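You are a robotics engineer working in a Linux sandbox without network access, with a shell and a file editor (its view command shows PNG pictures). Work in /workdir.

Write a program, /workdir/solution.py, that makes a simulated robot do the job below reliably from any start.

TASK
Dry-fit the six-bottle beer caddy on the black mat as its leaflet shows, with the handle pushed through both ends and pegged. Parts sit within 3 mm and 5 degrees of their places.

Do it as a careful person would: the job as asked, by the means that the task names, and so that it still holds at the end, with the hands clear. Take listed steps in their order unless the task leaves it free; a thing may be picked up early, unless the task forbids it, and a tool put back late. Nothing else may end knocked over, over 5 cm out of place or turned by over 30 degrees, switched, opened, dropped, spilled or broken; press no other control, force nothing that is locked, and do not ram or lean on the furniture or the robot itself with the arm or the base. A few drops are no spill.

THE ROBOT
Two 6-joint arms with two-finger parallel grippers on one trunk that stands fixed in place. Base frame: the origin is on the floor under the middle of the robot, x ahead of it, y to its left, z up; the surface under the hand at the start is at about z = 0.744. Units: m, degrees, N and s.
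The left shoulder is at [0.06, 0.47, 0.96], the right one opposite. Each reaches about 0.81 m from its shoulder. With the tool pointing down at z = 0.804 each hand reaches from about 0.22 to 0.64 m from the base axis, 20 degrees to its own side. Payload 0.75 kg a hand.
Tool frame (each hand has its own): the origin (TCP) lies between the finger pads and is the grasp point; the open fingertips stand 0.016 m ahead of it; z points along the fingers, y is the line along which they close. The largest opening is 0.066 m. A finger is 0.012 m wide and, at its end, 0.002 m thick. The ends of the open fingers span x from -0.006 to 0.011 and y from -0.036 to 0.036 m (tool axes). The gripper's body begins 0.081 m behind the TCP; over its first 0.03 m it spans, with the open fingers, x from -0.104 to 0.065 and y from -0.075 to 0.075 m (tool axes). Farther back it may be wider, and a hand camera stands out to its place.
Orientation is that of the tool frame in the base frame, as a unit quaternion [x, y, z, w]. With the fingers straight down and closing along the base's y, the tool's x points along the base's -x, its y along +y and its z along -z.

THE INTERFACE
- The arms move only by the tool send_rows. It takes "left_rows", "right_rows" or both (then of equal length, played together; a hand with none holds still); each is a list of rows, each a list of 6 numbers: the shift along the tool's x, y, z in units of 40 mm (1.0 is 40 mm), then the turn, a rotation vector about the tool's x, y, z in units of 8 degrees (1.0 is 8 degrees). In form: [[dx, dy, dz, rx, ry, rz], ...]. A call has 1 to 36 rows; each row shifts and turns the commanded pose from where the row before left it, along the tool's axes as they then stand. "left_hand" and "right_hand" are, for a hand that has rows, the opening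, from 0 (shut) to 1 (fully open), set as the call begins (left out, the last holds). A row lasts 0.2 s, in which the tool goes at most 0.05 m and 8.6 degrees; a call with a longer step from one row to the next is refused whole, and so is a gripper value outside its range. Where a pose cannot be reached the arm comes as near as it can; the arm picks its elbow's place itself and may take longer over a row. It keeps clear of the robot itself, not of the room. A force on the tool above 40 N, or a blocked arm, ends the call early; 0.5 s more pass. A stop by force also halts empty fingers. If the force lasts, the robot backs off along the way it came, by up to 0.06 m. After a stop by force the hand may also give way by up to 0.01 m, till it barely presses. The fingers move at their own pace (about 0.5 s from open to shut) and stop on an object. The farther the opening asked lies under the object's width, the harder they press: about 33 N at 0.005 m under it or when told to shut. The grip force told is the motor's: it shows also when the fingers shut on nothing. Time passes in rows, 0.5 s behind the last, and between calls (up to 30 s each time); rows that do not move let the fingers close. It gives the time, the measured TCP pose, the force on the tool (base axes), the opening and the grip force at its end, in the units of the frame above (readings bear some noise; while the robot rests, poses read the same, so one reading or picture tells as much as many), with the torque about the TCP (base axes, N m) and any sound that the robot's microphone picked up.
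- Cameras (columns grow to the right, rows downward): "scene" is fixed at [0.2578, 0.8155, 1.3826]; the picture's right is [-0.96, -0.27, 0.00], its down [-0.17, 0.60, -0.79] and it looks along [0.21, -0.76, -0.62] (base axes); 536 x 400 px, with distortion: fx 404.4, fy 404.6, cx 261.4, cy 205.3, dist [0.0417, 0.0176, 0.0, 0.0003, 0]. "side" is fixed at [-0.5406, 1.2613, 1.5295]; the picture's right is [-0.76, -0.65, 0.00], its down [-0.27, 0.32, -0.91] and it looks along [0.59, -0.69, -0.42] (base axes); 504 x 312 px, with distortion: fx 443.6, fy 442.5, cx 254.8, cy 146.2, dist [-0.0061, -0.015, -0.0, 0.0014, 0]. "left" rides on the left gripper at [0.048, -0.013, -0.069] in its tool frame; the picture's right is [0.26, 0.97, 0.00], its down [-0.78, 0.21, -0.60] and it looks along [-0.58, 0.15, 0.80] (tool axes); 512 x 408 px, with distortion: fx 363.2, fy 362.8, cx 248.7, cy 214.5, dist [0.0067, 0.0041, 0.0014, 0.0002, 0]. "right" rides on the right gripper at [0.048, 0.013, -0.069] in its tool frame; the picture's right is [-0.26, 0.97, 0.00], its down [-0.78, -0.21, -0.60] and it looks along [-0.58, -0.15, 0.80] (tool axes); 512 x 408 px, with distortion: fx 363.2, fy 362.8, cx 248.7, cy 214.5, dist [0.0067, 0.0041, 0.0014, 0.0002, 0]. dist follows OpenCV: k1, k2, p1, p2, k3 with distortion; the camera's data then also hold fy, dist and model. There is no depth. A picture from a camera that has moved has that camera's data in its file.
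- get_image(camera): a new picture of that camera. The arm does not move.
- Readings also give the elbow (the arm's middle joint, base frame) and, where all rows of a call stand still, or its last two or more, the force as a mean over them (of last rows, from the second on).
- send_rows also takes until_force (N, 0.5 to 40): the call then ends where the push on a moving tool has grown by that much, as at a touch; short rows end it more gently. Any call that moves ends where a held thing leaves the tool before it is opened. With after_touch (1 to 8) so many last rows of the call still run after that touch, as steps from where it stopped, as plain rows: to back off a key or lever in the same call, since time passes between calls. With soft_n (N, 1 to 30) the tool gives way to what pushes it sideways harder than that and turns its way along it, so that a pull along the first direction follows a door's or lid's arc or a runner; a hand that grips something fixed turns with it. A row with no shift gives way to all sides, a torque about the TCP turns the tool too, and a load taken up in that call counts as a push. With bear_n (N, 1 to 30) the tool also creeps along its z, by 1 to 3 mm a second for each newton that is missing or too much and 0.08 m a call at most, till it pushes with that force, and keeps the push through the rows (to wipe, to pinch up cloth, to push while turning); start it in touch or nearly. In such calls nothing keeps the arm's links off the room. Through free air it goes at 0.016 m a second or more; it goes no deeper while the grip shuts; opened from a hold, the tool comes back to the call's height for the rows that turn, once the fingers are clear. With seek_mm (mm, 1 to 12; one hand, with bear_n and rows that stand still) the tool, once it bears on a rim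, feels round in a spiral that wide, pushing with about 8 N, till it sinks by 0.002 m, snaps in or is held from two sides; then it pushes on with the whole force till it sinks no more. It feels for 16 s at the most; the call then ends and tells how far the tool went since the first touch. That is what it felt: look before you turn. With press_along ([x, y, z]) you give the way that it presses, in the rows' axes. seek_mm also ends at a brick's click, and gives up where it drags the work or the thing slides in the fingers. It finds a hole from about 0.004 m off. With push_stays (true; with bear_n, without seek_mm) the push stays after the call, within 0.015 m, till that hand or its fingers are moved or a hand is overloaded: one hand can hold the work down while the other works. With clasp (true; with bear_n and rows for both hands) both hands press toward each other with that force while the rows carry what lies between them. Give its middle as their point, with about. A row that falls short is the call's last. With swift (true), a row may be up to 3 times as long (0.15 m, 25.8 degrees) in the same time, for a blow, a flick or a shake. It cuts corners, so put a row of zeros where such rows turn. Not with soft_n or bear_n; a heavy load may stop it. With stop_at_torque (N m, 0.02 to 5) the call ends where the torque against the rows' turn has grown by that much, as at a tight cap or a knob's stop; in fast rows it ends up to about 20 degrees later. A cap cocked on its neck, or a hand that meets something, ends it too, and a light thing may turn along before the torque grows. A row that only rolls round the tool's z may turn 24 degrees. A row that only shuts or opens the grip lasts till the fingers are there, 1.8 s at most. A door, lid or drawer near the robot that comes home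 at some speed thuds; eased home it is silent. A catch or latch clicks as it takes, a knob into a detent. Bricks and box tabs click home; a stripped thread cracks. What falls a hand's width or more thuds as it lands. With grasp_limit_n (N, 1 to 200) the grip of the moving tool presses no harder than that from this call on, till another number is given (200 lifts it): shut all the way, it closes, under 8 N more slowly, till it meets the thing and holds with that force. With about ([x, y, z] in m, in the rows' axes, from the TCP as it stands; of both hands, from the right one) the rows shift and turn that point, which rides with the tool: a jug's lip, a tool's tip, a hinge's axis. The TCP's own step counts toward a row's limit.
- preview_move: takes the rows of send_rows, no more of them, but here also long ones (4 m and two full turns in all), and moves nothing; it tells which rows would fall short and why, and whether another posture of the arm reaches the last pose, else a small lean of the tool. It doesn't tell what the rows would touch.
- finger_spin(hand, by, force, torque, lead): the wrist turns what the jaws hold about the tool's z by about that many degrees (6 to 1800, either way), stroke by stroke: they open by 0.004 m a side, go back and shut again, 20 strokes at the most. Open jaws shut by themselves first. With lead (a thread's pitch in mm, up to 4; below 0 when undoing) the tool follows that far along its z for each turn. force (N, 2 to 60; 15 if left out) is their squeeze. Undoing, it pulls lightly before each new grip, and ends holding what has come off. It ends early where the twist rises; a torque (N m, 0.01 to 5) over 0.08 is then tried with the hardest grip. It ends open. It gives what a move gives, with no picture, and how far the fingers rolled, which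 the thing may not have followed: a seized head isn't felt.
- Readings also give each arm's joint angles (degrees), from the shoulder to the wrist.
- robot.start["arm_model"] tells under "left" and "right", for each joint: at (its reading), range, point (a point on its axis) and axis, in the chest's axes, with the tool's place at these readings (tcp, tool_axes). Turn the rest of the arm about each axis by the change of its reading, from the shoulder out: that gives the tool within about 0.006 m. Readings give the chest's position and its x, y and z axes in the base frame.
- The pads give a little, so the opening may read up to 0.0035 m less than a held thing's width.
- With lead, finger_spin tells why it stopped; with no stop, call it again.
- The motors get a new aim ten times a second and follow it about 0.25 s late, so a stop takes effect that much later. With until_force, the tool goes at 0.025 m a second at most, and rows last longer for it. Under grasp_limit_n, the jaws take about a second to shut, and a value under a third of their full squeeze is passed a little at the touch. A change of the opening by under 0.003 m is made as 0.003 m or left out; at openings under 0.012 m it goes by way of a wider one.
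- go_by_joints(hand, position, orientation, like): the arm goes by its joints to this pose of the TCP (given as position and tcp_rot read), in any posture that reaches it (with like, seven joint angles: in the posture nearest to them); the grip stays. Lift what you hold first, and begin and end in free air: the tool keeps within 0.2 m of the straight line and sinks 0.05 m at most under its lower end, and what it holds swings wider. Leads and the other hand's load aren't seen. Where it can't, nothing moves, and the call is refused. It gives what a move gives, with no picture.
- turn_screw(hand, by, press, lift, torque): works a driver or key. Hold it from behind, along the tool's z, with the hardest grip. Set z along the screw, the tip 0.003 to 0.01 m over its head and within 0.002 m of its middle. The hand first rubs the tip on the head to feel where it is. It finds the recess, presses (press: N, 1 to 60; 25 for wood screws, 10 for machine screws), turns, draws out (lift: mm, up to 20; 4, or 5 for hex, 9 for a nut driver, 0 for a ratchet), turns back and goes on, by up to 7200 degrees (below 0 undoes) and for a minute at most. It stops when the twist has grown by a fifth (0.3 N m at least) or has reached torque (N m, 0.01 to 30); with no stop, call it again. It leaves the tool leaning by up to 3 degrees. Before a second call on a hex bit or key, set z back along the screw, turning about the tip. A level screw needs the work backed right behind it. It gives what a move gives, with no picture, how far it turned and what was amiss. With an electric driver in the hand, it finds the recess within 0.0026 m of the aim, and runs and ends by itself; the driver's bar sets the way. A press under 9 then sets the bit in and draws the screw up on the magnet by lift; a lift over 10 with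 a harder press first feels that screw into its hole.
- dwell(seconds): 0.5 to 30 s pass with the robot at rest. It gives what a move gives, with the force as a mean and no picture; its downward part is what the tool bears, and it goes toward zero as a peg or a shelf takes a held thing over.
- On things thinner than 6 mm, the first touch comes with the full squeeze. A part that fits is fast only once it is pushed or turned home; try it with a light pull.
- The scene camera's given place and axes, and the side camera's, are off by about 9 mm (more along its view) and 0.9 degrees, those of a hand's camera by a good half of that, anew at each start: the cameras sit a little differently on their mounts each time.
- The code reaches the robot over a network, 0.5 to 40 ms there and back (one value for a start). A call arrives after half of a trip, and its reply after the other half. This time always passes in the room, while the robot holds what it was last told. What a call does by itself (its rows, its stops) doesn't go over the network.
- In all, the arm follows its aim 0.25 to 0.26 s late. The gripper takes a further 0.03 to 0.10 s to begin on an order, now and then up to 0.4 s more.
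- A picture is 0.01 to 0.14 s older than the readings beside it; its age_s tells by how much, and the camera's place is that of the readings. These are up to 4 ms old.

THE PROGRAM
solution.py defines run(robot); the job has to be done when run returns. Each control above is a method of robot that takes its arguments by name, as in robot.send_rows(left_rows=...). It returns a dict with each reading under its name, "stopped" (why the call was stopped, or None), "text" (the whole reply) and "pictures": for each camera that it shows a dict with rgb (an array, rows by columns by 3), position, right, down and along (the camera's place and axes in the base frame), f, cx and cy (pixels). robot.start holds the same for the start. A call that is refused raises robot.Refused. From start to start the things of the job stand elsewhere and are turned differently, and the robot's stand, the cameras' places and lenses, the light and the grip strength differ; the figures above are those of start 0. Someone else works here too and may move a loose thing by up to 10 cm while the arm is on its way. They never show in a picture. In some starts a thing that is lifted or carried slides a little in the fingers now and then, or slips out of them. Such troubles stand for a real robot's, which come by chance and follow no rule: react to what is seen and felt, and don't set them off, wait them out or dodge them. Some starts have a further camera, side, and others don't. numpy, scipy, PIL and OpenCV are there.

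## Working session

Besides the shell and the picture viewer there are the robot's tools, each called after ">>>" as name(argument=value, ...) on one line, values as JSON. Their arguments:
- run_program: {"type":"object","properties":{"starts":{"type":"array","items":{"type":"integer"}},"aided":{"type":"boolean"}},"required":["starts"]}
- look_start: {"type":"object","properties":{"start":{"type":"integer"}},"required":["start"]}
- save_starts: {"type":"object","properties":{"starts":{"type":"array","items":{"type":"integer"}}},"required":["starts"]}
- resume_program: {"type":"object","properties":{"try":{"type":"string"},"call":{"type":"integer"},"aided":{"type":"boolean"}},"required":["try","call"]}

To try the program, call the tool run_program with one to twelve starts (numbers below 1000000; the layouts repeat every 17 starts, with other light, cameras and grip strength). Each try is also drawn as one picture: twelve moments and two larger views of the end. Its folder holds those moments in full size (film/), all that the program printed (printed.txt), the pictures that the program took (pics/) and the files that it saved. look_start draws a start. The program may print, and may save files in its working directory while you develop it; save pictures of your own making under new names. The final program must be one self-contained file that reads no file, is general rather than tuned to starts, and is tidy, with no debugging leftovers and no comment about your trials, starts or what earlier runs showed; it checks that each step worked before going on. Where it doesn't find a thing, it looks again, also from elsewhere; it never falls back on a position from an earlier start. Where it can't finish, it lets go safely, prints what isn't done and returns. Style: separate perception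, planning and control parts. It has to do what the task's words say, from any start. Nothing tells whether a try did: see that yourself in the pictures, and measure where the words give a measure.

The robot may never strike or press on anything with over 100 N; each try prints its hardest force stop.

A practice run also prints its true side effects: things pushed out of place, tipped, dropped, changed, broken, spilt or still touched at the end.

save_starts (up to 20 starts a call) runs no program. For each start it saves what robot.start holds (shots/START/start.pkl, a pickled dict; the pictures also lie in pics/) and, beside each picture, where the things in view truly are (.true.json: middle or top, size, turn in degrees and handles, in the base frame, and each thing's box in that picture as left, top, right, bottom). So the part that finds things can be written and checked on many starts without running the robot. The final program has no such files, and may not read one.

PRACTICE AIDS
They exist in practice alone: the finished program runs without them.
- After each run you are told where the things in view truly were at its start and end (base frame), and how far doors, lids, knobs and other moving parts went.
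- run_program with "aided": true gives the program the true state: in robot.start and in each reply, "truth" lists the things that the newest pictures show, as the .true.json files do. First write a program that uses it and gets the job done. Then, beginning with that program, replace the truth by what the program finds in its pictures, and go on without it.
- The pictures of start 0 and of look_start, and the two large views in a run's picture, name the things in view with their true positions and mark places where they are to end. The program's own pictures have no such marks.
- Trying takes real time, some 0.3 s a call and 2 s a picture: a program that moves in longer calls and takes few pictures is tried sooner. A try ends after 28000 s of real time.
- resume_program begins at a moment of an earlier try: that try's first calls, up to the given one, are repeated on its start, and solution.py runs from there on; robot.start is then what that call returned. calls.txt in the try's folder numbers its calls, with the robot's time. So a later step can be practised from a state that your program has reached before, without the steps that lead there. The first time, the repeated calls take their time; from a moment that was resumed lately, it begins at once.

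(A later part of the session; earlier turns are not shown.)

```bash
cd /workdir && cat src/l_crew.py && cat src/m_work.py
```

```text
# ---------------------------------------------------------------- control: both arms and the cameras

class Crew:
    """Takes pictures and moves the arms, keeping each out of the other's way."""

    RESTS = np.array([20, -22, 108, 0, 80, 20]) * DEG

    def __init__(self, robot, world):
        self.robot, self.world = robot, world
        self.drives = {hand: Drive(robot, world, hand) for hand in world.hands.values()}

    def look(self, name, recent=None):
        sighting = Sighting(self.world, name, Picture(self.robot.get_image(camera=name)["pictures"][name]))
        sighting.absorb()
        if name in HANDS:
            sighting.review(recent)
        return sighting

    def space(self, hand, opening=None, others=None):
        part = self.world.held(hand)
        return Space(self.world, hand, opening, part and (part, part.value), others=others)

    def sweep(self, hand, tools, opening=None):
        """The room that an arm and its load take in some tool poses."""
        part = self.world.held(hand)
        return ([Space.arm_of(hand, q, opening) for q in hand.linkage.joints(tools)]
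                + ([part.shape.boxes.at(tool @ part.value).grown(8 * MM) for tool in tools] if part else []))

    def rest(self, hand):
        if norm(hand.q - self.RESTS) > 0.1:
            space = self.space(hand)
            self.drives[hand].travel(space, space.route(hand.q, self.RESTS))

    def go(self, hand, q, opening=None, further=()):
        """Brings an arm to joint angles. The other, if it is idle, first makes room for that and for further tool poses."""
        other = self.world.other(hand)
        room = self.sweep(hand, np.array([hand.linkage.tool(q), *further]), opening)
        if not self.world.held(other) and Space.arm_of(other).clearance(Boxes.join(room), 0.02) < 0.01:
            self.rest(other)
        space = self.space(hand, opening and max(opening, hand.opening))
        try:
            corners = space.route(hand.q, q, patience=150)
        except NoWay:
            if not self.world.held(other):
                self.rest(other)
            space = self.space(hand, opening and max(opening, hand.opening))
            corners = space.route(hand.q, q)
        self.drives[hand].travel(space, corners, opening)

    def watching_opening(self, watcher):
        return watcher.opening if self.world.held(watcher) else FULL_OPEN

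    def post(self, watcher, question, others=(), used=()):
        """The posture from which an arm answers a question best, clear of further boxes."""
        opening, watcher.opening = watcher.opening, self.watching_opening(watcher)
        try:
            space = self.space(watcher, others=[Space.arm_of(self.world.other(watcher)), *others])
            return Lookout(self.world, watcher, used).best(space, question)[0]
        finally:
            watcher.opening = opening

    def stand(self, watcher, q):
        if norm(watcher.q - q) > DEG or watcher.opening < self.watching_opening(watcher) - 5 * MM:
            self.go(watcher, q, None if self.world.held(watcher) else FULL_OPEN)

    def inspect(self, part, used=()):
        """Looks closely, with an idle hand, at where a part is thought to be."""
        at = part.pose @ frame(place=part.shape.middle)
        for watcher in sorted(self.world.idle(), key=lambda hand: norm(hand.linkage.shoulder - at[:3, 3])):
            with suppress(NoWay):
                with doubting(self.world, part):
                    q = self.post(watcher, Question(self.world, part, (part.parent, at, spread(1, np.inf))), used=used)
                self.stand(watcher, q)
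                return self.look(watcher.name, part)
        raise NoWay(f"the {part.kind.name} cannot be looked at")


class Search:
    """Makes sure that the loose parts are where they are thought to be, and finds those that are not."""

    def __init__(self, crew, sightings=()):
        self.crew, self.world, self.sightings = crew, crew.world, list(sightings)

    def check(self, part):
        used = []
        while not part.lost and abs(part.sureness) < 1 and len(used) < 3:
            part.trust = np.maximum(part.trust, 0)
            self.sightings.append(self.crew.inspect(part, used))
            used.append(self.world.cameras[self.sightings[-1].name].pose[:3, 3])
        if part.trust[0] < 1 or part.sureness < 0:
            self.world.lose(part)
        else:
            part.trust = np.maximum(part.trust, 1)

    def sweep(self, unseen):
        views = [(*Lookout(self.world, hand).widest(self.crew.space(hand, FULL_OPEN), unseen), hand) for hand in self.world.idle()]
        _, q, hand = max(views, key=lambda view: view[0])
        self.crew.stand(hand, q)
        return self.crew.look(hand.name)

    def confirm(self, part, pose, trust):
        """Supposes that a lost part is at a pose, and tells whether close looks bear that out."""
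        part.reset(pose, spread(1.5, 3 if part.kind is PEG else 1))
        part.lost, part.trust[:] = False, (trust, 0)
        try:
            self.check(part)
        except NoWay:
            self.world.lose(part)
        if self.world.overlap(part) > 5 * MM + self.world.slack(part):
            self.world.lose(part)
        return not part.lost

    def hunt(self, part):
        """Follows the best guess until two cameras from different sides bear it out. Tells whether the part is found."""
        if all(sighting.name in HANDS for sighting in self.sightings):
            self.sightings += [self.crew.look(name) for name in self.world.cameras if name not in HANDS]
        near, small = part.pose[:3, 3], part.kind is PEG
        unseen, struck, refuted, used, best = Unseen(self.world, near), 0, [], [], (0, 0, None)
        for _ in range(14):
            for sighting in self.sightings[struck:]:
                unseen.strike(sighting)
            finder, struck = Finder(self.world, self.sightings, refuted, None if small else near), len(self.sightings)
            pose, score = finder.best(part)
            witnesses, deniers = finder.witnesses(part, pose)
            sights = unit(np.reshape(witnesses, (-1, 3)) - pose[:3, 3])
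            if norm(pose[:3, 3] - part.pose[:3, 3]) > 0.03:
                used = []
            if deniers < 2 and np.min(sights @ sights.T, initial=1) < np.cos(15 * DEG):
                if self.confirm(part, pose, small):
                    return True
            elif deniers < 2 and score > 20 and len(used) < 3:
                best = max(best, (len(witnesses), score, pose), key=lambda guess: guess[:2])
                part.reset(pose, spread(3, 3))
                with suppress(NoWay):
                    self.sightings.append(self.crew.inspect(part, used + witnesses))
                    used.append(self.world.cameras[self.sightings[-1].name].pose[:3, 3])
                    continue
            refuted += [pose[:3, 3]] if score > 20 else []
            self.sightings.append(self.sweep(unseen))
        return best[0] > 0 and self.confirm(part, best[2], small)

    def seek(self, part):
        """A part that has slipped has most likely fallen back to where it was taken from."""
        last, rest, part.rest = part.pose, part.rest, None
        if rest is None or not self.confirm(part, self.world.bench.pose @ rest, 0):
            part.reset(last, spread(3, 3))
            if not self.hunt(part):
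                part.reset(last, spread(3, 3))
        part.sought = part.lost

    def run(self, parts):
        self.world.searching = True
        try:
            for part in parts:
                self.check(part)
            for part in sorted(parts, key=lambda each: -each.shape.radius):
                if part.lost:
                    self.seek(part)
        finally:
            self.world.searching = False


# ---------------------------------------------------------------- control: taking, handing over and fitting a part

class Handling:
    """Brings one part into one place."""

    SLIDE = spread((0.7, 0.2, 0.7), (0.4, 1.2, 0.4))  # how a part may shift between the pads when it is pushed
    AHEAD = 20 * MM

    def __init__(self, crew, part):
        self.crew, self.world, self.part, self.planner = crew, crew.world, part, Planner(crew.world, part)

    @property
    def pads(self):
        return self.part.parent.pose @ frame(place=PAD)

    def look(self, hand):
        return self.crew.look(hand.name, self.part)

    def way_off(self, hand, grip, width):
        """A straight way of the fingers off the part, as tool poses in its axes, and how wide they can open on it."""
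        pose, others = self.part.pose, [Space.arm_of(self.world.other(hand), margin=0)]
        lines, _ = self.planner.exits(self.planner.space(hand, width, others), (pose @ grip)[None], grip[None], Planner.GRACE)
        tools = np.array([pose @ grip, *lines[0]])
        widths = width + np.array([0, 6, 12, 20]) * MM
        room = np.array([(self.planner.space(hand, each, others).clearance(hand.linkage.joints(tools), 8 * MM).min(),
                          hand.linkage.hand(each + SPARE).at(tools).clearance(self.part.boxes, 3 * MM).min()) for each in widths])
        return inv(pose) @ lines[0], widths[np.all(room >= room[0] - 0.5 * MM, 1)][-1] + SPARE

    def approach(self, hold):
        """Brings the open hand before the part and looks. Gives the way in, or None if the part is not where that led."""
        part, hand = self.part, hold.hand
        line, opening = self.way_off(hand, hold.grip, hold.width)
        aim = part.pose @ hold.grip
        q = hand.linkage.joints(part.pose @ line[-1])
        wide = self.crew.space(hand, FULL_OPEN, []).clearance(q) > 15 * MM
        self.crew.go(hand, q, FULL_OPEN if wide else opening, np.array([aim, part.pose @ line[1]]))
        part.trust = np.minimum(part.trust, 0.5)
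        self.look(hand)
        if part.trust[0] < 0.5 or part.sureness < 0:
            raise Trouble(f"the {part.kind.name} is not where it was")
        space = self.planner.space(hand, hold.width)
        free = space.reach(part.pose @ np.array([hold.grip, *line]), MM)[1] > -2 * Planner.GRACE
        return (line, opening) if free and norm(gap(aim, part.pose @ hold.grip) / spread(20, 15)) < 1 else None

    def take(self, hold):
        """Shuts a hand on the part, wherever that rests or is held. Tells whether the plan still held."""
        part, hand, drive = self.part, hold.hand, self.crew.drives[hold.hand]
        way = self.approach(hold)
        if way is None:
            return False
        line, opening = way
        tools = part.pose @ line
        try:
            drive.glide(tools[-2::-1], 12 * MM, opening)
            at = part.pose @ hold.grip @ frame(place=PAD)
            if Question(self.world, part, (hand, at, spread(1.0, 1.5))).doubt() > 1:
                self.look(hand)
            drive.glide([part.pose @ hold.grip], 5 * MM)
            drive.settle(part.pose @ hold.grip, at, spread((1.5, 1.5, 1), 1.5), 3)
            drive.clasp(hold.fitting.squeeze if hold.fitting else FULL_SQUEEZE)
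            if not max(hold.width - 4.5 * MM, EMPTY) < hand.opening < hold.width + 2.5 * MM:
                raise Trouble(f"the fingers missed the {part.kind.name}")
        except Trouble:
            part.trust[:] = 0
            drive.grip(opening)
            drive.glide(tools[1:], 12 * MM)
            raise
        if part.parent is self.world.bench:
            part.rest = part.value
        part.attach(hand)
        part.disturb(spread((0.5, 4, 0.5), (3, 0.7, 3)), self.pads)
        misses = gap(np.eye(4), inv(self.pads) @ hand.pose @ inv(hold.grip) @ inv(part.pose) @ self.pads)
        part.constrain(hand, self.pads, misses, spread((np.inf, 0.4, np.inf), (1, np.inf, 1)))
        return True

    def pick(self, hold):
        if self.take(hold) and not self.planner.begun:
            self.crew.drives[hold.hand].glide(hold.way[-2::-1] @ inv(hold.way[-1]) @ hold.hand.pose, 10 * MM)
            self.part.disturb(self.SLIDE, self.pads)

    def carry(self, pose, further=()):
        hand = self.part.parent
        self.crew.go(hand, hand.linkage.joints(pose @ inv(self.part.value)), further=[each @ inv(self.part.value) for each in further])

    def leave(self, hand, width):
        """Opens the fingers and draws them off the part."""
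        drive, (line, opening) = self.crew.drives[hand], self.way_off(hand, inv(self.part.pose) @ hand.pose, width)
        drive.grip(opening)
        if hand.opening < opening - 2 * MM:  # the fingers are wedged in a gap
            drive.grip(hand.opening - 3.2 * MM)
        drive.glide(self.part.pose @ line[:3], 12 * MM)

    def hand_over(self, giver, taker):
        self.carry(taker.pose, [taker.pose])
        if self.take(taker):
            self.leave(giver.hand, giver.width)
            self.part.disturb(self.SLIDE, self.pads)

    def release(self):
        """Leaves the part loose where it is; it may tip a little."""
        hand = self.part.parent
        self.part.attach(self.world.bench)
        self.leave(hand, hand.opening + 2 * MM)
        self.part.trust[:] = 0
        self.part.disturb(spread((1.5, 1, 2), (1, 3.5, 1.5)))

    def lay_down(self, pose):
        self.carry(moved(pose, 0.06 * EZ))
        self.move([moved(pose, -2 * MM * EZ)], 5 * MM, free=False)
        self.release()

    def put_down(self):
        if self.part.kind is HANDLE and threaded(self.world):
            return self.release()
        hand = self.part.parent
        cost, pose = self.planner.resting_place(Hold(hand, inv(self.part.value), hand.opening + 2 * MM))
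        if not np.isfinite(cost):
            raise NoWay(f"there is no room to put the {self.part.kind.name} down")
        return self.lay_down(pose)

    def move(self, poses, pace, free=True):
        self.crew.drives[self.part.parent].glide(np.array(poses) @ inv(self.part.value), pace, free=free)
        self.swivel()

    def thrust(self, poses):
        """Goes through poses, but never aims far ahead of the part, so that a jam builds up little force."""
        for pose in poses:
            before = np.inf
            while (distance := norm(gap(self.part.pose, pose)[:3])) > self.AHEAD:
                if before - distance < 4 * MM:
                    return
                self.move([blend(self.part.pose, pose, self.AHEAD / distance)], 6 * MM, free=False)
                before = distance
            self.move([pose], 6 * MM, free=False)

    def swivel(self):
        """A part that is held lightly while it is in a joint turns between the pads as the joint leads it."""
        if self.planner.begun:
            fitting = self.planner.fittings[0]
            support, point = fitting.mates[0]
            joint = fitting.seat() @ frame(place=point)
            self.part.disturb(spread((1, 0.2, 0.3), (0.3, 1.5, 1.5)), frame(self.part.pose[:3, :3], self.pads[:3, 3]))
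            misses = np.r_[local(self.part.pose, joint[:3, 3]) + 0.4 * MM * EZ, np.zeros(3)]
            self.part.constrain(support, joint, misses, spread((np.inf, 0.6, 0.6), np.inf))

    def question(self, fitting, stage):
        support, point = fitting.mates[stage.mate]
        at, ignored = fitting.seat(stage.mate) @ frame(place=point), np.full(3, np.inf)
        return Question(self.world, self.part, (support, at, np.r_[stage.tolerance[:3], ignored]),
                        (self.world.floor, at, np.r_[ignored, stage.tolerance[3:]]))

    def watch(self, fitting, stage, used):
        """Brings the idle hand's camera to where it will see the start of a stage best, out of the part's way."""
        hand, grip = self.part.parent, inv(self.part.value)
        room = self.crew.sweep(hand, np.array([hand.pose, *fitting.outline() @ grip]))
        with supposing(self.world, hand, hand.linkage.joints(fitting.seat(stage.mate) @ stage.path[0] @ grip)):
            q = self.crew.post(self.world.other(hand), self.question(fitting, stage), room, used)
        self.crew.stand(self.world.other(hand), q)

    def sight(self, fitting, stage):
        """Looks, if need be from several sides, until the part and the caddy are both plainly seen."""
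        part, watcher, used = self.part, self.world.other(self.part.parent), []
        part.trust[:] = 0
        for _ in range(4):
            self.watch(fitting, stage, used)
            sighting = self.look(watcher)
            if min(sighting.evidence[part].support[0], sighting.total(self.world.family(self.world.floor)).support[0]) > 0.3:
                for eye in (watcher, part.parent):
                    if part.sureness < 1:
                        self.look(eye)
                if part.sureness >= 1:
                    return
            used.append(sighting.camera.pose[:3, 3])
            part.disturb(self.SLIDE * 3, self.pads)
        raise Trouble(f"the {part.kind.name} or the caddy is not seen where it should be")

    def line_up(self, fitting, stage):
        """Brings the part to the start of a stage, as exactly as that needs."""
        hand, watcher = self.part.parent, self.world.other(self.part.parent)
        self.sight(fitting, stage)
        if not np.isfinite(self.planner.present_cost([fitting], np.eye(4)[None], 3 * Planner.GRACE)[0]):
            raise Trouble(f"the {self.part.kind.name} has shifted too far in the fingers")
        if norm(fitting.sockets()[0] - fitting.mates[0][1]) > fitting.leeway:
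            raise Trouble(f"the {fitting.mates[0][0].kind.name} has shifted")
        self.move([fitting.seat(stage.mate) @ stage.path[0]], 8 * MM)
        for eye in (watcher, hand):
            if self.question(fitting, stage).doubt() > 1:
                self.look(eye)
        if self.part.sureness < 1 or self.question(fitting, stage).doubt() > 1.7:
            with suppress(NoWay):
                self.watch(fitting, stage, [self.world.cameras[watcher.name].pose[:3, 3]])
            self.look(watcher)
        for again in (True, True, False):
            at, before = self.question(fitting, stage).terms[0][1], hand.pose
            self.crew.drives[hand].settle(fitting.seat(stage.mate) @ stage.path[0] @ inv(self.part.value), at, stage.tolerance * 1.2)
            self.swivel()
            if not again or norm(apply(hand.pose @ inv(before), at[:3, 3]) - at[:3, 3]) < 1.5 * MM:
                return
            self.look(watcher)

    def remainder(self, fitting, stage):
        """Looks how far the part has stayed short of the end of a stage, and how far it has gone astray."""
        self.part.disturb(self.SLIDE, self.pads)
        self.jostle()
        sighting = self.look(self.world.other(self.part.parent))
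        if sighting.total(self.world.family(self.world.floor)).support[0] < 0.15:
            raise Trouble("the caddy has been pushed out of place")
        joints = np.array([point for _, point in fitting.mates])
        points = np.clip(local(stage.path[-1], joints), self.part.shape.low, self.part.shape.high)
        misses = apply(stage.path[-1], points) - local(fitting.seat(stage.mate), apply(self.part.pose, points))
        return np.max(misses @ stage.way), norm(np.cross(misses, stage.way)).max()

    def stroke(self, fitting, stage):
        """Moves the part along a stage's path, and presses on where the joint guides it. Tells whether it got there."""
        guided, drive = stage.tolerance is None, self.crew.drives[self.part.parent]
        poses = fitting.seat(stage.mate) @ np.array(stage.path[1:])
        if guided:
            self.thrust(poses)
        else:
            self.move(poses, 2 * MM, free=False)
        short, astray = self.remainder(fitting, stage)
        for limit in np.array([14, 9, 5] * guided) * MM:
            if stage.slack < abs(short) < limit and astray < stage.play:
                push = fitting.seat(stage.mate)[:3, :3] @ stage.way * np.clip(short, -5 * MM, 5 * MM)
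                drive.send([moved(drive.aim, push * share) for share in (0.5, 1, 1)])
                short, astray = self.remainder(fitting, stage)
        return short < max(stage.slack, 2 * MM) and astray < 1.5 * stage.play

    def jostle(self):
        """Allows for what a touch may have done to the caddy."""
        self.world.floor.disturb(spread((0.3, 0.3, 0), (0, 0, 0.15)))
        leans = {PANEL: 0.7, LONG: 0.3 if self.world.fitted(SHORT) else 2}
        for part in self.world.fitted():
            if part is not self.world.floor:
                part.disturb(spread((2.5 if part.kind in SLIDING else 0.1, 0.1, 0.1), (leans.get(part.kind, 0.3), 0.05, 0.05)))
                if part is not self.part:
                    part.confine()

    def tip_up(self, hand, seat, width):
        """Leads a leaning part upright between the loosened fingers, until it stays so."""
        part, drive, beyond = self.part, self.crew.drives[hand], 0.0
        point = local(part.pose, apply(hand.pose, PAD)) * [1, 0, 1]
        for _ in range(6):
            lean = local(seat, apply(part.pose, point))[1]
            if abs(lean) < 3 * MM:
                return
            beyond -= np.sign(lean) * 2 * MM
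            drive.grip(width + 7 * MM)
            drive.glide([moved(hand.pose, apply(seat, point + beyond * EY) - apply(hand.pose, PAD))], 3 * MM)
            drive.grip(width + 22 * MM)
            part.reset(seat, spread(0.5, (7, 0.3, 0.4)))
            self.look(self.world.other(hand))

    def drag(self, hand, target):
        """Takes the floor by one end and brings that end to where it is in the target pose."""
        floor, drive = self.part, self.crew.drives[hand]
        holds = self.planner.holds(hand, self.planner.options(hand, floor.pose[None]))
        if not holds:
            return
        hold = min(holds.values(), key=lambda each: each.cost)
        end = apply(hold.grip, PAD)
        if norm((apply(floor.pose, end) - apply(target, end))[:2]) < 1.5 * MM:
            return
        if not self.take(hold):
            return
        along = np.sign(end[0]) * (apply(target, end) - apply(floor.pose, end * [-1.05, 1, 1]))
        turn = about(apply(floor.pose, end), rz(np.arctan2(along[1], along[0]) - heading(floor.pose)))
        height, tool = floor.pose[2, 3], moved(turn @ hand.pose, (apply(target, end) - apply(floor.pose, end)) * [1, 1, 0])
        drive.glide([moved(hand.pose, 5 * MM * EZ), moved(tool, 5 * MM * EZ)], 2 * MM, free=False)
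        for _ in range(3):
            miss = (tool[:3, 3] - hand.pose[:3, 3]) * [1, 1, 0]
            if norm(miss) > 0.8 * MM:
                drive.send([moved(drive.aim, miss * share) for share in (0.5, 1, 1)])
        drive.glide([tool], 2 * MM, free=False)
        floor.attach(self.world.bench)
        floor.reset(frame(rz(heading(floor.pose)), (*floor.pose[:2, 3], height)), spread((2, 2, 0.3), (0.1, 0.1, 1)))
        self.leave(hand, hold.width)
        self.crew.stand(hand, self.crew.post(hand, Question(self.world, floor, (self.world.mat, floor.pose, spread(1, 0.3)))))
        self.look(hand)

    def attempt(self, fitting, numbers, wiggle):
        """Lines the part up for some stages and goes through them, or else back to their start."""
        self.line_up(fitting, fitting.stages(wiggle)[numbers[0]])
        stages = [fitting.stages(wiggle)[number] for number in numbers]
        for done, stage in enumerate(stages):
            if not self.stroke(fitting, stage):
                starts = [fitting.seat(each.mate) @ each.path[0] for each in stages[done::-1]]
                self.move([*starts, moved(starts[-1], -4 * MM * fitting.seat()[:3, :3] @ stage.way)], 6 * MM, free=False)
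                self.jostle()
                return False
        return True

    def insert(self, fitting):
        stages = fitting.stages(0)
        starts = [number for number, stage in enumerate(stages) if stage.tolerance is not None]
        for numbers in map(range, starts, starts[1:] + [len(stages)]):
            if not any(self.attempt(fitting, numbers, wiggle) for wiggle in (2, 2.5, 3, 3.5)):
                raise Trouble(f"the {self.part.kind.name} does not go in")

    def back_out(self, fitting):
        self.move(fitting.way_to(self.part.pose)[0][-2::-1], 6 * MM, free=False)
        self.jostle()

    def leave_seated(self, hold):
        part, fitting = self.part, hold.fitting
        part.attach(self.world.floor)
        part.place, part.trust[:] = fitting.place, 0
        if part.kind is LONG:
            self.tip_up(hold.hand, fitting.seat(), hold.width)
        self.leave(hold.hand, hold.width)
        self.jostle()
        seat = fitting.seat() @ shift(x=local(fitting.seat(), part.pose[:3, 3])[0] * (part.kind in SLIDING))
        for pose in (seat, part.pose):  # it has slid home, or it has stuck
            part.reset(pose, spread((1.5 if part.kind in SLIDING else 0.5, 0.5, 0.5), (1.5, 0.3, 0.4)))
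            if not self.look(self.world.other(hold.hand)).evidence[part].against:
                return
            part.trust[:] = 0
        part.reset(seat, spread((1, 1, 2), 1.5))

    def fit(self, hold):
        part, fitting = self.part, hold.fitting
        part.relabel(inv(hold.twin))
        outline = fitting.outline()
        if fitting.begun:
            self.move(outline[:1], 6 * MM, free=False)
        else:
            self.carry(outline[0], outline[1::2])
        try:
            self.insert(fitting)
        except Trouble:
            if not (part.lost or fitting.begun):
                self.back_out(fitting)
            raise
        if fitting.halfway:
            self.release()
            self.look(self.world.other(hold.hand))
        else:
            self.leave_seated(hold)

    def run(self, fittings, place):
        for _ in range(14):
            holds = self.planner.plan(fittings(self.world, place))
            if self.part.parent is not holds[0].hand:
                self.pick(holds[0])
            elif len(holds) > 1:
                self.hand_over(*holds)
            elif holds[0].fitting:
                self.fit(holds[0])
            else:
                self.lay_down(holds[0].pose)
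            if self.part.place is not None:
                return
        raise NoWay(f"no good grip was found on the {self.part.kind.name}")
```

```bash
cd /workdir && cat src/n_job.py && cat src/bc_kit.py
```

```text
# ---------------------------------------------------------------- control: the whole job

def first_look(robot):
    """Finds the bench; if the first pictures do not show it, from higher up."""
    start = robot.start
    for _ in range(4):
        support, world, sightings = first_sight(start)
        if support > 0.42:
            return world, sightings
        rows = [[0, 0, -0.4, 0, 0, 0.5]] * 2 + [[0] * 6]
        start = robot.send_rows(left_rows=rows, right_rows=rows)
        start["pictures"] = {name: robot.get_image(camera=name)["pictures"][name] for name in robot.start["pictures"]}
    raise Trouble("the kit was not found")


class Job:
    """Follows the leaflet, and mends what goes wrong on the way."""

    TRIES = 14
    ASKEW = 3.7 * DEG  # the turn of the floor on the mat that brings the far slots within reach

    def __init__(self, robot):
        self.world, self.sightings = first_look(robot)
        self.crew = Crew(robot, self.world)

    def persist(self, step, *arguments):
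        upset = False
        for _ in range(self.TRIES):
            try:
                if upset:
                    self.recover()
                return step(*arguments)
            except Exception as trouble:  # whatever has gone wrong, the hands must not be left holding something
                print("Trouble:", trouble)
                upset = not isinstance(trouble, NoWay)
        raise Trouble("too many tries have failed")

    def recover(self):
        """Opens the fingers that hold nothing, and looks at the caddy and at what is held."""
        for hand, drive in self.crew.drives.items():
            if drive.shut and not self.world.held(hand):
                drive.grip(hand.opening + SPARE)
        self.world.floor.disturb(spread((1, 1, 0), (0, 0, 0.5)))
        for hand in self.world.hands.values():
            part = self.world.held(hand)
            if part:
                part.disturb(Handling.SLIDE * 3, hand.pose @ frame(place=PAD))
                self.crew.look(hand.name, part)

    def take_stock(self, parts):
        sightings, self.sightings = self.sightings, []
        Search(self.crew, sightings).run(parts)

    def survey(self):
        for sighting in self.sightings:
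            if sighting.name in HANDS:
                sighting.review()
        self.take_stock(self.world.parts())

    def set_floor(self):
        world = self.world
        side = 1 if world.bench.pose[1, 3] > 0.04 else -1
        for _ in range(4):
            self.take_stock([world.floor])
            if world.floor.lost:
                raise Trouble("the floor was not found")
            target = world.mat.pose @ shift(x=-MM) @ frame(rz(side * self.ASKEW)) @ ON_MAT
            if world.floor.pose[:3, 0] @ target[:3, 0] < 0:
                world.floor.relabel(FLOOR.twins[1])
            ends = np.outer([1, -1], [0.125, 0, 0])
            misses = norm((apply(world.floor.pose, ends) - apply(target, ends))[:, :2])
            if misses.max() < 1.8 * MM:
                return
            for hand, miss in zip(("right", "left"), misses):
                if miss > 1.5 * MM:
                    Handling(self.crew, world.floor).drag(world.hands[hand], target)

    def adopt(self, part, place):
        """Counts a part as fitted if it sits in a place, and otherwise as loose. The joints hold it along and across."""
        step, twin = misfit(self.world, part, place)
        along, pitch = {HANDLE: (3.5, 2.5), PEG: (20, 10)}.get(part.kind, (5, 2.5))
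        sits = not part.lost and np.all(np.abs(step) < spread((along, 3.5, 2.8), (10, pitch, 10)))
        if part.place is not None and not sits:
            part.trust[:] = 0
        part.attach(self.world.floor if sits else self.world.bench)
        part.place = place if sits else None
        if sits:
            part.relabel(twin)
        return sits

    def choose(self, kind, failed):
        """The part to take next: first one that is in the way, and rather not one that has others on it or has failed."""
        def cost(part):
            others = Boxes.join([TABLE, *[each.boxes for each in self.world.loose() if each is not part and not each.lost]])
            buried = part.shape.boxes.at(moved(part.pose, 25 * MM * EZ)).clearance(others, 0) < 0
            in_the_way = part.boxes.clearance(CADDY.at(self.world.floor.pose), 0) < 0
            return not in_the_way, failed.count(part) + 1.5 * buried

        parts = [part for part in self.world.loose(kind) if not part.lost]
        if not parts:
            raise Trouble(f"no {kind.name} was found")
        return min(parts, key=cost)

    def fill(self, kind, fittings, place, failed):
        world = self.world
        if kind is PEG:
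            self.fill(HANDLE, handle_fittings, *HANDLE.places, [])
        part = next((part for part in world.parts(kind) if isinstance(part.parent, Hand) or part.place is place), None)
        if part is None:
            self.take_stock([part for part in world.loose() if not (part.lost and part.sought and part.kind is not kind)])
            if any(self.adopt(part, place) for part in world.loose(kind)):
                return
            part = self.choose(kind, failed)
        if part.place is None:
            for hand in world.hands.values():
                if world.held(hand) not in (None, part):
                    self.crew.rest(hand)
            handling = Handling(self.crew, part)
            try:
                handling.run(fittings, place)
            except NoWay:
                failed.append(part)
                part.trust[:] = 0
                if failed.count(part) % 3 == 0 and isinstance(part.parent, Hand):
                    handling.put_down()
                raise
        Search(self.crew).check(part)
        if not self.adopt(part, place):
            raise Trouble(f"the {kind.name} does not sit in its place")

    def inspect(self):
        """Looks at the caddy from both ends."""
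        for hand in self.world.idle():
            panel = min(self.world.fitted(PANEL), key=lambda each: norm(each.pose[:3, 3] - hand.linkage.shoulder))
            self.crew.inspect(panel)

    def let_go(self):
        for hand in self.world.hands.values():
            if self.world.held(hand):
                Handling(self.crew, self.world.held(hand)).put_down()
        for hand in self.world.hands.values():
            self.crew.rest(hand)

    def steps(self):
        return [(self.survey,), (self.set_floor,),
                *[(self.fill, kind, fittings, kind.places[k], []) for kind, fittings, numbers in STEPS for k in numbers],
                (self.inspect,)]

    def report(self):
        faults = [f"one {part.kind.name} is not fitted" for part in self.world.parts() if part.place is None]
        for part in self.world.fitted():
            distance, angle = norm(misfit(self.world, part, part.place, part.shape.middle)[0].reshape(2, 3))
            if distance > 3 * MM or angle > 5 * DEG + np.pi / len(part.kind.twins) * (part.kind is PEG):
                faults.append(f"one {part.kind.name} sits {distance / MM:.1f} mm and {angle / DEG:.1f} degrees off")
        print("Not done: " + "; ".join(faults) if faults else "The caddy is assembled.")

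    def run(self):
        try:
            for step in self.steps():
                self.persist(*step)
        except Trouble as trouble:
            print("Giving up:", trouble)
        with suppress(Trouble):
            self.persist(self.let_go)
        self.report()


def run(robot):
    try:
        job = Job(robot)
    except Trouble as trouble:
        print("Nothing is done:", trouble)
    else:
        job.run()


# ---------------------------------------------------------------- the kit and its bench

QUARTER = rz(90 * DEG)
TURNS_Z = [np.eye(4), frame(rz(np.pi))]
TURNS_XZ = TURNS_Z + [frame(rx(np.pi)), frame(ry(np.pi))]
MORTISE, CROSSING, SLOT, POST, BORE = 112, 35.85, 76.1, 84.5, 127.2  # mm from the floor's middle


class Kind:
    """One sort of part: its solid, the turns that leave it unchanged, and its places in the floor's axes."""

    def __init__(self, name, shape, twins, places, red=False):
        self.name, self.shape, self.twins, self.places, self.red = name, shape, np.array(twins), places, red
        volumes = np.prod(2 * shape.boxes.halves, 1)
        self.weight, self.centre = 9.81 * 560 * volumes.sum(), volumes @ shape.boxes.poses[:, :3, 3] / volumes.sum()


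def placed(turn, x, y, z):
    return frame(turn, np.array([x, y, z]) * MM)


def floor_kind():
    inner, outer = MORTISE - 6.4, MORTISE + 6.4
    mortises = [oblong(s * inner, s * outer, -40.5, 40.5) for s in (1, -1)]
    with_groove = mirrored([(inner, -3.4), (inner, -40.5), (outer, -40.5), (outer, 40.5), (inner, 40.5), (inner, 3.4)])
    outline = oblong(-132, 132, -95, 95)
    shape = Shape([Prism("xyz", outline, -18, -6, mortises), Prism("xyz", outline, -6, 0, [with_groove])],
                  boxes=Boxes.spanning((-inner, inner, -40.5, 40.5, -18, 0), (-132, 132, 40.5, 95, -18, 0), (-132, 132, -95, -40.5, -18, 0),
                                       (outer, 132, -40.5, 40.5, -18, 0), (-132, -outer, -40.5, 40.5, -18, 0)))
    return Kind("floor", shape, TURNS_Z, [])


def panel_kind():
    half = [(38, -16), (40, -14), (40, 0), (95, 0), (95, 90), (89.4, 90), (89.4, 103), (87.4, 105), (81.6, 105),
            (79.6, 103), (79.6, 12), (72.6, 12), (72.6, 88.5), (71.1, 90), (63.7, 90), (63.7, 106), (27.8, 206.8),
            (27.3, 222.5), (21.2, 235), (8, 240)]
    side = Boxes.join([Boxes.spanning((79.6, 89.4, -6, 6, 90, 105)),
                       Boxes.spanning((-30, 0, -6, 6, 0, 107)).at(placed(ry(-np.arctan2(35.9, 100.8)), 63.7, 0, 106))])
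    boxes = Boxes.join([Boxes.spanning((-40, 40, -6, 6, -16, 0), (-95, 95, -6, 6, 0, 90), (-63.7, 63.7, -6, 6, 90, 106),
                                       (-27.8, 27.8, -6, 6, 106, 240)), *[side.at(turn) for turn in TURNS_Z]])
    shape = Shape([Prism("xzy", mirrored(half), -6, 6, [oblong(-9.7, 9.7, 207.1, 226.6)])], boxes=boxes)
    return Kind("end panel", shape, TURNS_Z, [placed(QUARTER, s * MORTISE, 0, 0) for s in (1, -1)])


def long_divider_kind():
    outer, inner = CROSSING + 3.45, CROSSING - 3.45
    half = [(102, 0), (105, 3), (105, 76), (outer + 2, 76), (outer, 74), (outer, 41), (inner, 41), (inner, 74),
            (inner - 2, 76)]
    return Kind("long divider", Shape([Prism("xzy", mirrored(half), -3, 3)]), TURNS_Z, [placed(np.eye(3), 0, 0, -6)])


def short_divider_kind():
    half = [(3.5, 35.5), (3.5, 2), (5.5, 0), (67.5, 0), (67.5, 70)]
    return Kind("short divider", Shape([Prism("xzy", mirrored(half), -3, 3)]), TURNS_Z,
                [placed(QUARTER, s * CROSSING, 0, 0) for s in (1, -1)])


def slat_kind(name, heights, red):
    shape = Shape([Prism("xyz", mirrored([(105.2, -6), (105.2, -2.9), (124, -2.9), (124, 2.9), (105.2, 2.9), (105.2, 6)]), -13, 13)],
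                  boxes=Boxes.spanning((-105.2, 105.2, -6, 6, -13, 13), (-124, 124, -2.9, 2.9, -13, 13)))
    return Kind(name, shape, TURNS_XZ, [placed(np.eye(3), 0, s * SLOT, z) for z in heights for s in (1, -1)], red)


def rail_kind():
    holes = [oblong(s * MORTISE - 6.7, s * MORTISE + 6.7, -5.6, 5.6) for s in (1, -1)]
    return Kind("top rail", Shape([Prism("xyz", oblong(-130, 130, -16, 16), -5.5, 5.5, holes)]), TURNS_XZ,
                [placed(np.eye(3), 0, s * POST, 95.5) for s in (1, -1)])


def handle_kind():
    section = mirrored([(8.3, -9), (9, -8.3), (9, 8.3), (8.3, 9)])
    rims = [ring_mark(s * BORE, 0, z, 4.5) for s in (1, -1) for z in (9, -9)]
    return Kind("handle", Shape([Prism("yzx", section, -147.3, 147.3)], rims, rounded=True), TURNS_XZ,
                [placed(np.eye(3), 0, 0, 216.1)])


def peg_kind():
    shape = Shape([Prism("xyz", circle(0, 0, 7.5), 0, 25), Prism("xyz", circle(0, 0, 4), -26, 0)])
    return Kind("peg", shape, [frame(rz(k * 15 * DEG)) for k in range(24)],
                [placed(np.eye(3), s * BORE, 0, 225.1) for s in (1, -1)], red=True)


FLOOR, PANEL, LONG, SHORT = floor_kind(), panel_kind(), long_divider_kind(), short_divider_kind()
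PALE, RED = slat_kind("pale slat", (25, 77), False), slat_kind("red slat", (51,), True)
RAIL, HANDLE, PEG = rail_kind(), handle_kind(), peg_kind()
SLIDING = (HANDLE, PEG)  # the parts that can still shift lengthwise when they are fitted
PEEPHOLE = Boxes.spanning((-10, 10, -0.1, 0.1, 207, 227))  # what shows through a panel's hole is too dark to be told
CADDY = Boxes.spanning((-135, 135, -100, 100, 0, 250))  # the room that it takes above its floor

# The bench's axes: the origin on the table under the mat's middle, x away from the robot, y to the left.
TABLE_HEIGHT = 0.74
MAT = Shape([block(-108.5, 108.5, -154.5, 154.5, 0, 2)])
ON_MAT = placed(QUARTER.T, 0, 0, 20)
NOTCHES = 187.2 + 42.1 * np.arange(6)


def racks():
    """The plates and racks that are screwed to the bench."""
    walls = np.r_[171, np.c_[NOTCHES - 6.6, NOTCHES + 6.6].ravel(), 413]
    comb = [(171, 4), *[(y, z) for a, b in walls.reshape(-1, 2) for y, z in ((a, 10), (a, 19.5), (b, 19.5), (b, 10))][1:-1],
            (413, 4)]
    spans = [(-223.5, -203.4), (-63.2, -43.2)]
    teeth = Boxes.spanning(*[(*span, a, b, 4, 19.5) for span in spans for a, b in walls.reshape(-1, 2)])
    slats = [block(-266.5, 68, 165, 416, 0, 4), block(20.3, 56.3, 190.1, 295.3, 4, 32.2)]
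    rails = [block(-273, -119, -140, 140, 0, 4), *[block(-271, -122, s * 75, s * 85, 4, 12) for s in (1, -1)]]
    boards = [block(-266.5, 68, -416, -165, 0, 4),
              *[block(-101, 9, a, b, 4, 21.6) for a, b in ((-201.3, -183), (-261.3, -208.7), (-323, -268.7), (-386.8, -336.6), (-413, -400.2))],
              *[block(-217 + t * 3.7, -217 + t * 15.3, -290.5 + s * 59.5, -290.5 + s * 80, 4, 28) for s in (1, -1) for t in (1, -1)]]
    holes = [ring_mark(38.3, y, 32.2, 4.9) for y in (215.1, 270.2)]
    return [Shape(slats + [Prism("yzx", comb, *span) for span in spans], holes, boxes=Boxes.join([teeth, Shape(slats).boxes])),
            Shape(rails), Shape(boards)]


RACKS = racks()
# Each part in its rack, with its play there along and across (mm) and in turn (degrees).
RACKED = [(FLOOR, ON_MAT, (6, 6, 2.5)), *[(PANEL, placed(np.eye(3), -47, y, 22), (2, 0.7, 0.3)) for y in (-330.3, -393.8)],
          (LONG, placed(QUARTER, -217, -290.7, 8), (5, 0.5, 0.3)),
          *[(SHORT, placed(np.eye(3), -47, y, 6), (4, 0.7, 0.3)) for y in (-205.3, -265.3)],
          *[(RED if k < 2 else PALE, placed(np.eye(3), -133, y, 23), (7, 0.6, 0.3)) for k, y in enumerate(NOTCHES)],
          *[(RAIL, placed(QUARTER, x, 0, 17.5), (6, 5, 2.5)) for x in (-140, -202)],
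          (HANDLE, placed(QUARTER, -260, -10, 21), (15, 6, 2.5))]
# The table, the wall, the leaflet and the neighbours' things, none of which may be touched.
TABLE = Boxes.spanning((-310, 500, -1500, 1500, -60, 0))
TABLE_TOP = Shape([block(-307, 330, -1500, 439, -40, 0), block(-400, 330, 444.3, 1500, -40, 0)], boxes=TABLE)
STRAYS = Boxes.spanning((-310, 330, -432, 600, 0, 65))  # where a part may lie while it is not known where
SURROUNDINGS = Boxes.join([
    Boxes.spanning((330, 500, -1500, 1500, 0, 1200), (-310, 330, -1100, -432, 0, 45), (-310, 330, 600, 1500, 0, 140),
                   (130, 330, -1100, -470, 0, 260)),
    Boxes.spanning((0, 120, -50, 400, 0, 295)).at(placed(ry(28 * DEG), 128, 0, 0))])
```

```bash
cd /workdir && cat src/h_fit.py
```

```text
# ---------------------------------------------------------------- planning: how each part goes in

def offset(point, place, turn=(0, 0, 0)):
    """A turn (degrees) about a point of a part, and then a shift (both mm)."""
    return moved(about(np.array(point) * MM, rot(np.array(turn) * DEG)), np.array(place) * MM)


def misfit(world, part, place, point=(0, 0, 0)):
    """The step from a place to a part, taken at a point of the part, and the twin of the part that is nearest."""
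    errors = inv(world.floor.pose @ place) @ part.pose @ part.kind.twins
    nearest = np.argmin(norm(rotvec(errors)))
    return np.r_[apply(errors[nearest], point) - point, rotvec(errors[nearest])], part.kind.twins[nearest]


class Stage:
    """One stroke of a fitting: the part's poses, as offsets from its seat, on the way into one support."""

    def __init__(self, mate, tolerance, path, slack, way=-EZ, play=4):
        """tolerance: of the first pose, or None where the joint guides; slack, play: how far (mm) the stroke may end short, aside."""
        self.mate, self.tolerance, self.path, self.way = mate, tolerance, path, way
        self.slack, self.play = slack * MM, play * MM


class Fitting:
    """One manner of putting a part into its place."""

    begun = False  # it begins with the part in a joint
    halfway = False  # it ends before the part is in its place
    leeway = np.inf  # how far the first support may stand from its own place
    care = 0.6  # how much a steady arm matters
    squeeze = FULL_SQUEEZE

    def __init__(self, world, place, mates, entry, stages, cost=0.0, shun=np.zeros_like):
        """mates: (support, point of the joint in the seated part's axes); stages: a function of the wiggle (mm);
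        shun: the cost of holding the part, as a function of where (mm) along it."""
        self.world, self.place, self.entry, self.stages, self.cost, self.shun = world, place, entry, stages, cost, shun
        self.mates = [(support, np.array(point) * MM) for support, point in mates]

    def sockets(self):
        """Where the joints are as the supports stand, in the axes of the place."""
        return np.array([local(self.world.floor.pose @ self.place, apply(support.pose @ inv(support.place) @ self.place, point))
                         for support, point in self.mates])

    def charge(self, grips):
        return self.cost + self.shun(grips[..., 0, 3] / MM)

    def span(self):
        return norm(np.diff(self.sockets(), axis=0)[0])

    def seat(self, mate=0):
        """The part's pose when it sits in its supports as these stand."""
        points, sockets = np.array([point for _, point in self.mates]), self.sockets()
        turn = rot(np.cross(unit(points[-1] - points[0]), unit(sockets[-1] - sockets[0])))
        return self.world.floor.pose @ self.place @ frame(turn, sockets[mate] - turn @ points[mate])

    def outline(self):
        """The part's poses from the entry on, without the wiggles."""
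        poses = [self.entry]
        for pose in (pose for stage in self.stages(0) for pose in (stage.path[0], stage.path[-1])):
            count = int(norm(gap(poses[-1], pose) / spread(35, 15)) + 0.9)
            poses += [blend(poses[-1], pose, (k + 1) / count) for k in range(count)]
        return self.seat() @ np.array([*poses[:-1], pose])

    def way_to(self, pose):
        """The outline from the entry to a pose that lies about on it, and how far off that is (1 is just tolerable)."""
        outline = self.outline()
        distances = [norm(gap(each, pose) / spread(30, 25)) for each in outline]
        return np.array([*outline[:max(np.argmin(distances), 1)], pose]), min(distances)


def panel_fittings(world, place):
    tip = (0, 0, -16)

    def stages(wiggle):
        lean = (2.5, 0, 0)
        strokes = [(0, 0, 21), (0, 0, 14.5), (0, wiggle, 13.5), (0, -wiggle, 12.5), (0, 0, 9)]
        path = [offset(tip, stroke, lean) for stroke in strokes]
        return [Stage(0, spread((1, 0.35, 2), (1, 1, 0.3)), path, 4),
                Stage(0, None, [path[-1], offset(tip, (0, 0, 6)), offset(tip, (0, 0, -2))], 4)]

    return [Fitting(world, place, [(world.floor, tip)], offset(tip, (0, 0, 45)), stages)]


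def long_divider_fittings(world, place):
    """It passes between the end panels askew, and may lean toward the robot until it stands in the groove."""
    foot = (0, 0, 0)

    def fitting(lean, skew_):
        def pose(across, up, turn=0):
            dip = 105 * abs(np.sin(turn * DEG)) * np.sin(lean * DEG)
            return offset(foot, (0, across, up + dip), (lean, 0, 0)) @ frame(rz(turn * DEG))

        def stages(wiggle):
            path = [pose(0, 12, skew_ / 5), pose(0, 11), pose(0, 4.5), pose(wiggle, 3.5), pose(-wiggle, 2.5), pose(0, 0)]
            return [Stage(0, spread((0.6, 0.5, 2), (2, 0.4, 0.4)), path, 5)]

        return Fitting(world, place, [(world.floor, foot)], pose(0, 25, skew_), stages, lean / 10)

    return [fitting(lean, skew_) for lean in (0, 8, 14, 19, 24) for skew_ in (42, -42)]


def short_divider_fittings(world, place):
    """The notches pass each other until both bottoms meet. There it takes hold of the long divider and sets it upright."""
    crossing = (0, 0, 35)

    def stages(wiggle):
        first = [(0, 0, 75), (0, 0, 69), (wiggle / 2, 0, 68), (-wiggle / 2, 0, 67), (0, 0, 66), (0, 0, 62)]
        second = [(0, 0, 39), (0, 0, 34), (wiggle / 2, wiggle / 2, 33), (-wiggle / 2, -wiggle / 2, 32), (0, 0, 31), (0, 0, 28.5)]
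        first, second = ([offset(crossing, stroke) for stroke in strokes] for strokes in (first, second))
        return [Stage(0, spread((0.8, 0.8, 2), 0.7), first, 4), Stage(0, spread((0.7, 0.7, 2), 0.8), second, 3.5),
                Stage(1, None, [second[-1], second[-1], offset(crossing, (0, 0, -1))], 3.5)]

    mates = [(world.fitted(LONG)[0], crossing), (world.floor, crossing)]
    return [Fitting(world, place, mates, offset(crossing, (0, 0, 100)), stages)]


def panel_mates(world, place, end, height):
    """The joints with both end panels, the one at the given end first."""
    panels = sorted(world.fitted(PANEL), key=lambda panel: -end * panel.place[0, 3])
    return [(panel, (side * MORTISE, 0, height - place[2, 3] / MM)) for panel, side in zip(panels, (end, -end))]


def away_from(end):
    return lambda x: 0.5 * (end * x > 10)


def spanning(end, height, along, first, second):
    """The offset of a part between the panels whose two ends are each so much (mm) aside and above the height."""
    (aside, above), (yaw, pitch) = np.add(first, second) / 2, end * np.subtract(first, second) / (2 * MORTISE) / DEG
    return offset((0, 0, 0), (end * along, aside, height + above), (0, -pitch, yaw))


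def slat_fittings(world, place):
    """One tenon is lowered beside its post and laid against it, and the shoulder leans that panel outward as far as the other
    end needs room to do the same. The posts lead the tenons into the slots. Where the hand cannot follow, the slat slides down."""
    lift, outward = 118 - place[2, 3] / MM, np.array([np.sign(place[1, 3]), 1])

    def fitting(end, drop):
        def stages(wiggle):
            spare = made.span() / MM - 2 * MORTISE
            ahead, back, beside, against = 0.5 + wiggle - spare, -1 - spare, -2.5, 1 + wiggle
            clear = min(-5, ahead)
            strokes = [(clear, (beside, 5), (beside, 14)), (clear, (beside, -8), (beside, 7)), (clear, (against, -9), (beside, 7)),
                       (ahead, (against, -9), (beside, 6)), (ahead, (against, -9), (beside, -7)),
                       (ahead, (against, -9), (against, -8)), (back - 2.5, (against, -11), (against, -10)),
                       (back - 2.5, (against, -22), (against, -20)), (back, (wiggle / 2, -27), (wiggle / 2, -25))]
            path = [spanning(end, lift, along, outward * first, outward * second) for along, first, second in strokes]
            seated = shift(x=-end * spare / 2 * MM, z=(drop - 1) * MM)
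            lowering = [Stage(0, None, [path[-1], seated], 4)] if drop < lift - 26 else []
            return [Stage(0, spread((0.8, 1, 2), (1, 0.5, 0.35)), path, 7.5), *lowering]

        entry = spanning(end, lift, 0, (0, 25), (0, 30))
        made = Fitting(world, place, panel_mates(world, place, end, 100), entry, stages, drop / 15, away_from(end))
        return made

    return [fitting(end, drop) for end in (1, -1) for drop in (*range(0, int(lift) - 30, 22), lift - 26)]


def rail_fittings(world, place):
    def fitting(end):
        def stages(wiggle):
            first = [(0, 4, 17), (0, -1.5, 12), (wiggle, -2.5, 11), (-wiggle, -3.5, 10), (0, -5, 8), (0, -8, 5)]
            second = [(0, -8, 5), (0, -9, -1.5), (wiggle, -9, -2.5), (-wiggle, -9, -3.5), (0, -9, -5), (0, -9, -9)]
            first, second = ([spanning(end, 15, along, (0, a), (0, b)) for along, a, b in strokes] for strokes in (first, second))
            tolerance = spread((0.35, 0.8, 2), (1, 0.5, 0.25))
            return [Stage(0, tolerance, first, 5), Stage(1, tolerance, second, 5.5), Stage(1, None, [second[-1], shift(z=-MM)], 3.5)]

        entry = spanning(end, 15, 0, (0, 25), (0, 35))
        return Fitting(world, place, panel_mates(world, place, end, 105), entry, stages, shun=away_from(end))

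    return [fitting(end) for end in (1, -1)]


def rosette(radius, count):
    """Points (mm) whose joining lines criss-cross a disc near its middle, each with the share of the way."""
    angles = np.arange(count + 1) * 157 * DEG
    return np.c_[radius * np.cos(angles), radius * np.sin(angles), np.linspace(0, 1, count + 1)]


class Threading(Fitting):
    """The handle on its way through both panels, with one end ahead. Its poses are told by where (mm) that tip has reached."""

    SEATED, BALANCED = 147.3, 147.3 - MORTISE
    care = 1.2

    def __init__(self, world, place, end, reached, stages, shun):
        first, second = panel_mates(world, place, -end, 216.1)
        self.end, self.reached = end, reached
        super().__init__(world, place, [first, (world.floor, (0, 0, 0)), second], self.pose(reached), stages, shun=shun)

    def pose(self, reached, across=0, up=0):
        """Once it is well through the first hole, the tip moves aside by a swing about that."""
        end, along = self.end, self.end * (reached - self.SEATED)
        if reached < 0:
            return offset((0, 0, 0), (along, across, up + 0.75))
        return offset((-end * MORTISE - along, 0, 0), (along, 0, 0.75), end * np.array([0, -up, across]) / (reached + MORTISE) / DEG)

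    def through(self, mate, face, wiggle):
        """The tip feels for the hole in a panel's face, which leans away from it as far as it can, and goes through."""
        depth = np.clip(11 - self.end * (self.sockets()[mate] - self.mates[mate][1])[0] / MM, 6, 13)
        feeling = [self.pose(face + depth * share, across, up) for across, up, share in rosette(wiggle, 22)]
        path = [self.pose(face - 6), *feeling, self.pose(face + depth)]
        return [Stage(mate, spread((2.5, 0.35, 0.35), 0.6), path, depth - 3, self.end * EX), *self.onward(mate, (face + 6, face + 17), 6)]

    def onward(self, mate, stops, slack):
        return [Stage(mate, None, [self.pose(a), self.pose(b)], slack, self.end * EX, 9) for a, b in zip(stops, stops[1:])]


class FirstHole(Threading):
    """The handle is pushed through one panel until it balances there."""

    halfway = True

    def __init__(self, world, place, end):
        def stages(wiggle):
            return [*self.through(0, -118, wiggle), *self.onward(0, (-99, -70, -20), 9), *self.onward(0, (-20, self.BALANCED), 5)]

        super().__init__(world, place, end, -150, stages, lambda x: np.abs(x) / 100)


class SecondHole(Threading):
    """Held lightly near its tip, so that it does not bind, the handle is led through the other panel and set in the middle."""

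    begun, squeeze = True, 3

    def __init__(self, world, place, along):
        def stages(wiggle):
            centring = Stage(1, spread((0.8, 3, 3), 3), [self.pose(self.SEATED)] * 2, 2.5, end * EX, 6)
            return [*self.through(2, 106, wiggle), *self.onward(2, (125, 142), 6), centring] if self.reached < 122 else [centring]

        end = -1 if along > 0 else 1
        super().__init__(world, place, end, self.SEATED - abs(along), stages, lambda x: np.abs(end * x - 78) / 12)

    def charge(self, grips):
        """The hand's own camera should face the tip."""
        return super().charge(grips) + 0.5 * (1 + self.end * grips[..., 0, 0])


def threaded(world):
    """Whether the handle is well on its way through the panels."""
    return np.all(np.abs(misfit(world, *world.parts(HANDLE), *HANDLE.places)[0]) < spread((160, 25, 25), 15))


def handle_fittings(world, place):
    if threaded(world):
        return [SecondHole(world, place, misfit(world, *world.parts(HANDLE), place)[0][0] / MM)]
    return [FirstHole(world, place, end) for end in (1, -1)]


def peg_fittings(world, place):
    """The peg is tilted, so that the rim of its pin dips into the bore as it is drawn across the handle. Set upright, it
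    draws the handle to where its head clears the panel."""
    tip, panel = (0, 0, -26), min(world.fitted(PANEL), key=lambda each: norm(each.place[:3, 3] - place[:3, 3]))
    outward = np.sign(place[0, 3])

    def fitting(side, drop):
        def stages(wiggle):
            strokes = [(0, wiggle, 30, 15), (0, wiggle, 24.5, 15), (0, -1, 23.5, 15), (wiggle - 1, -1.5, 23, 15),
                       (1 - wiggle, -1.5, 22.5, 15), (0, -1, 22, 12), (0, 0, 21, 5), (0, 0, 18, 0)]
            path = [offset(tip, (along, side * across, up), (side * tilt, 0, 0)) for along, across, up, tilt in strokes]
            beside = [offset(tip, (outward, 0, up)) for up in (17, 10)]
            return [Stage(0, spread((0.3, 0.5, 1), (2, 1.5, 30)), path, 5), Stage(1, None, [path[-1], *beside], 3),
                    Stage(2, None, [beside[-1], shift(z=drop * MM)], 4)]

        mates = [(support, tip) for support in (world.fitted(HANDLE)[0], panel, world.floor)]
        made = Fitting(world, place, mates, offset(tip, (0, 0, 55), (side * 15, 0, 0)), stages, drop / 10)
        made.leeway, made.care = 4.5 * MM, 1.5
        return made

    return [fitting(side, drop) for side in (1, -1) for drop in (1, 6, 10)]


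# The leaflet's steps after the floor: a kind, its fittings, and which of its places are filled, the far ones first.
STEPS = [(PANEL, panel_fittings, (0, 1)), (LONG, long_divider_fittings, (0,)), (SHORT, short_divider_fittings, (0, 1)),
         (PALE, slat_fittings, (0, 1)), (RED, slat_fittings, (0, 1)), (PALE, slat_fittings, (2, 3)),
         (RAIL, rail_fittings, (0, 1)), (HANDLE, handle_fittings, (0,)), (PEG, peg_fittings, (0, 1))]
```

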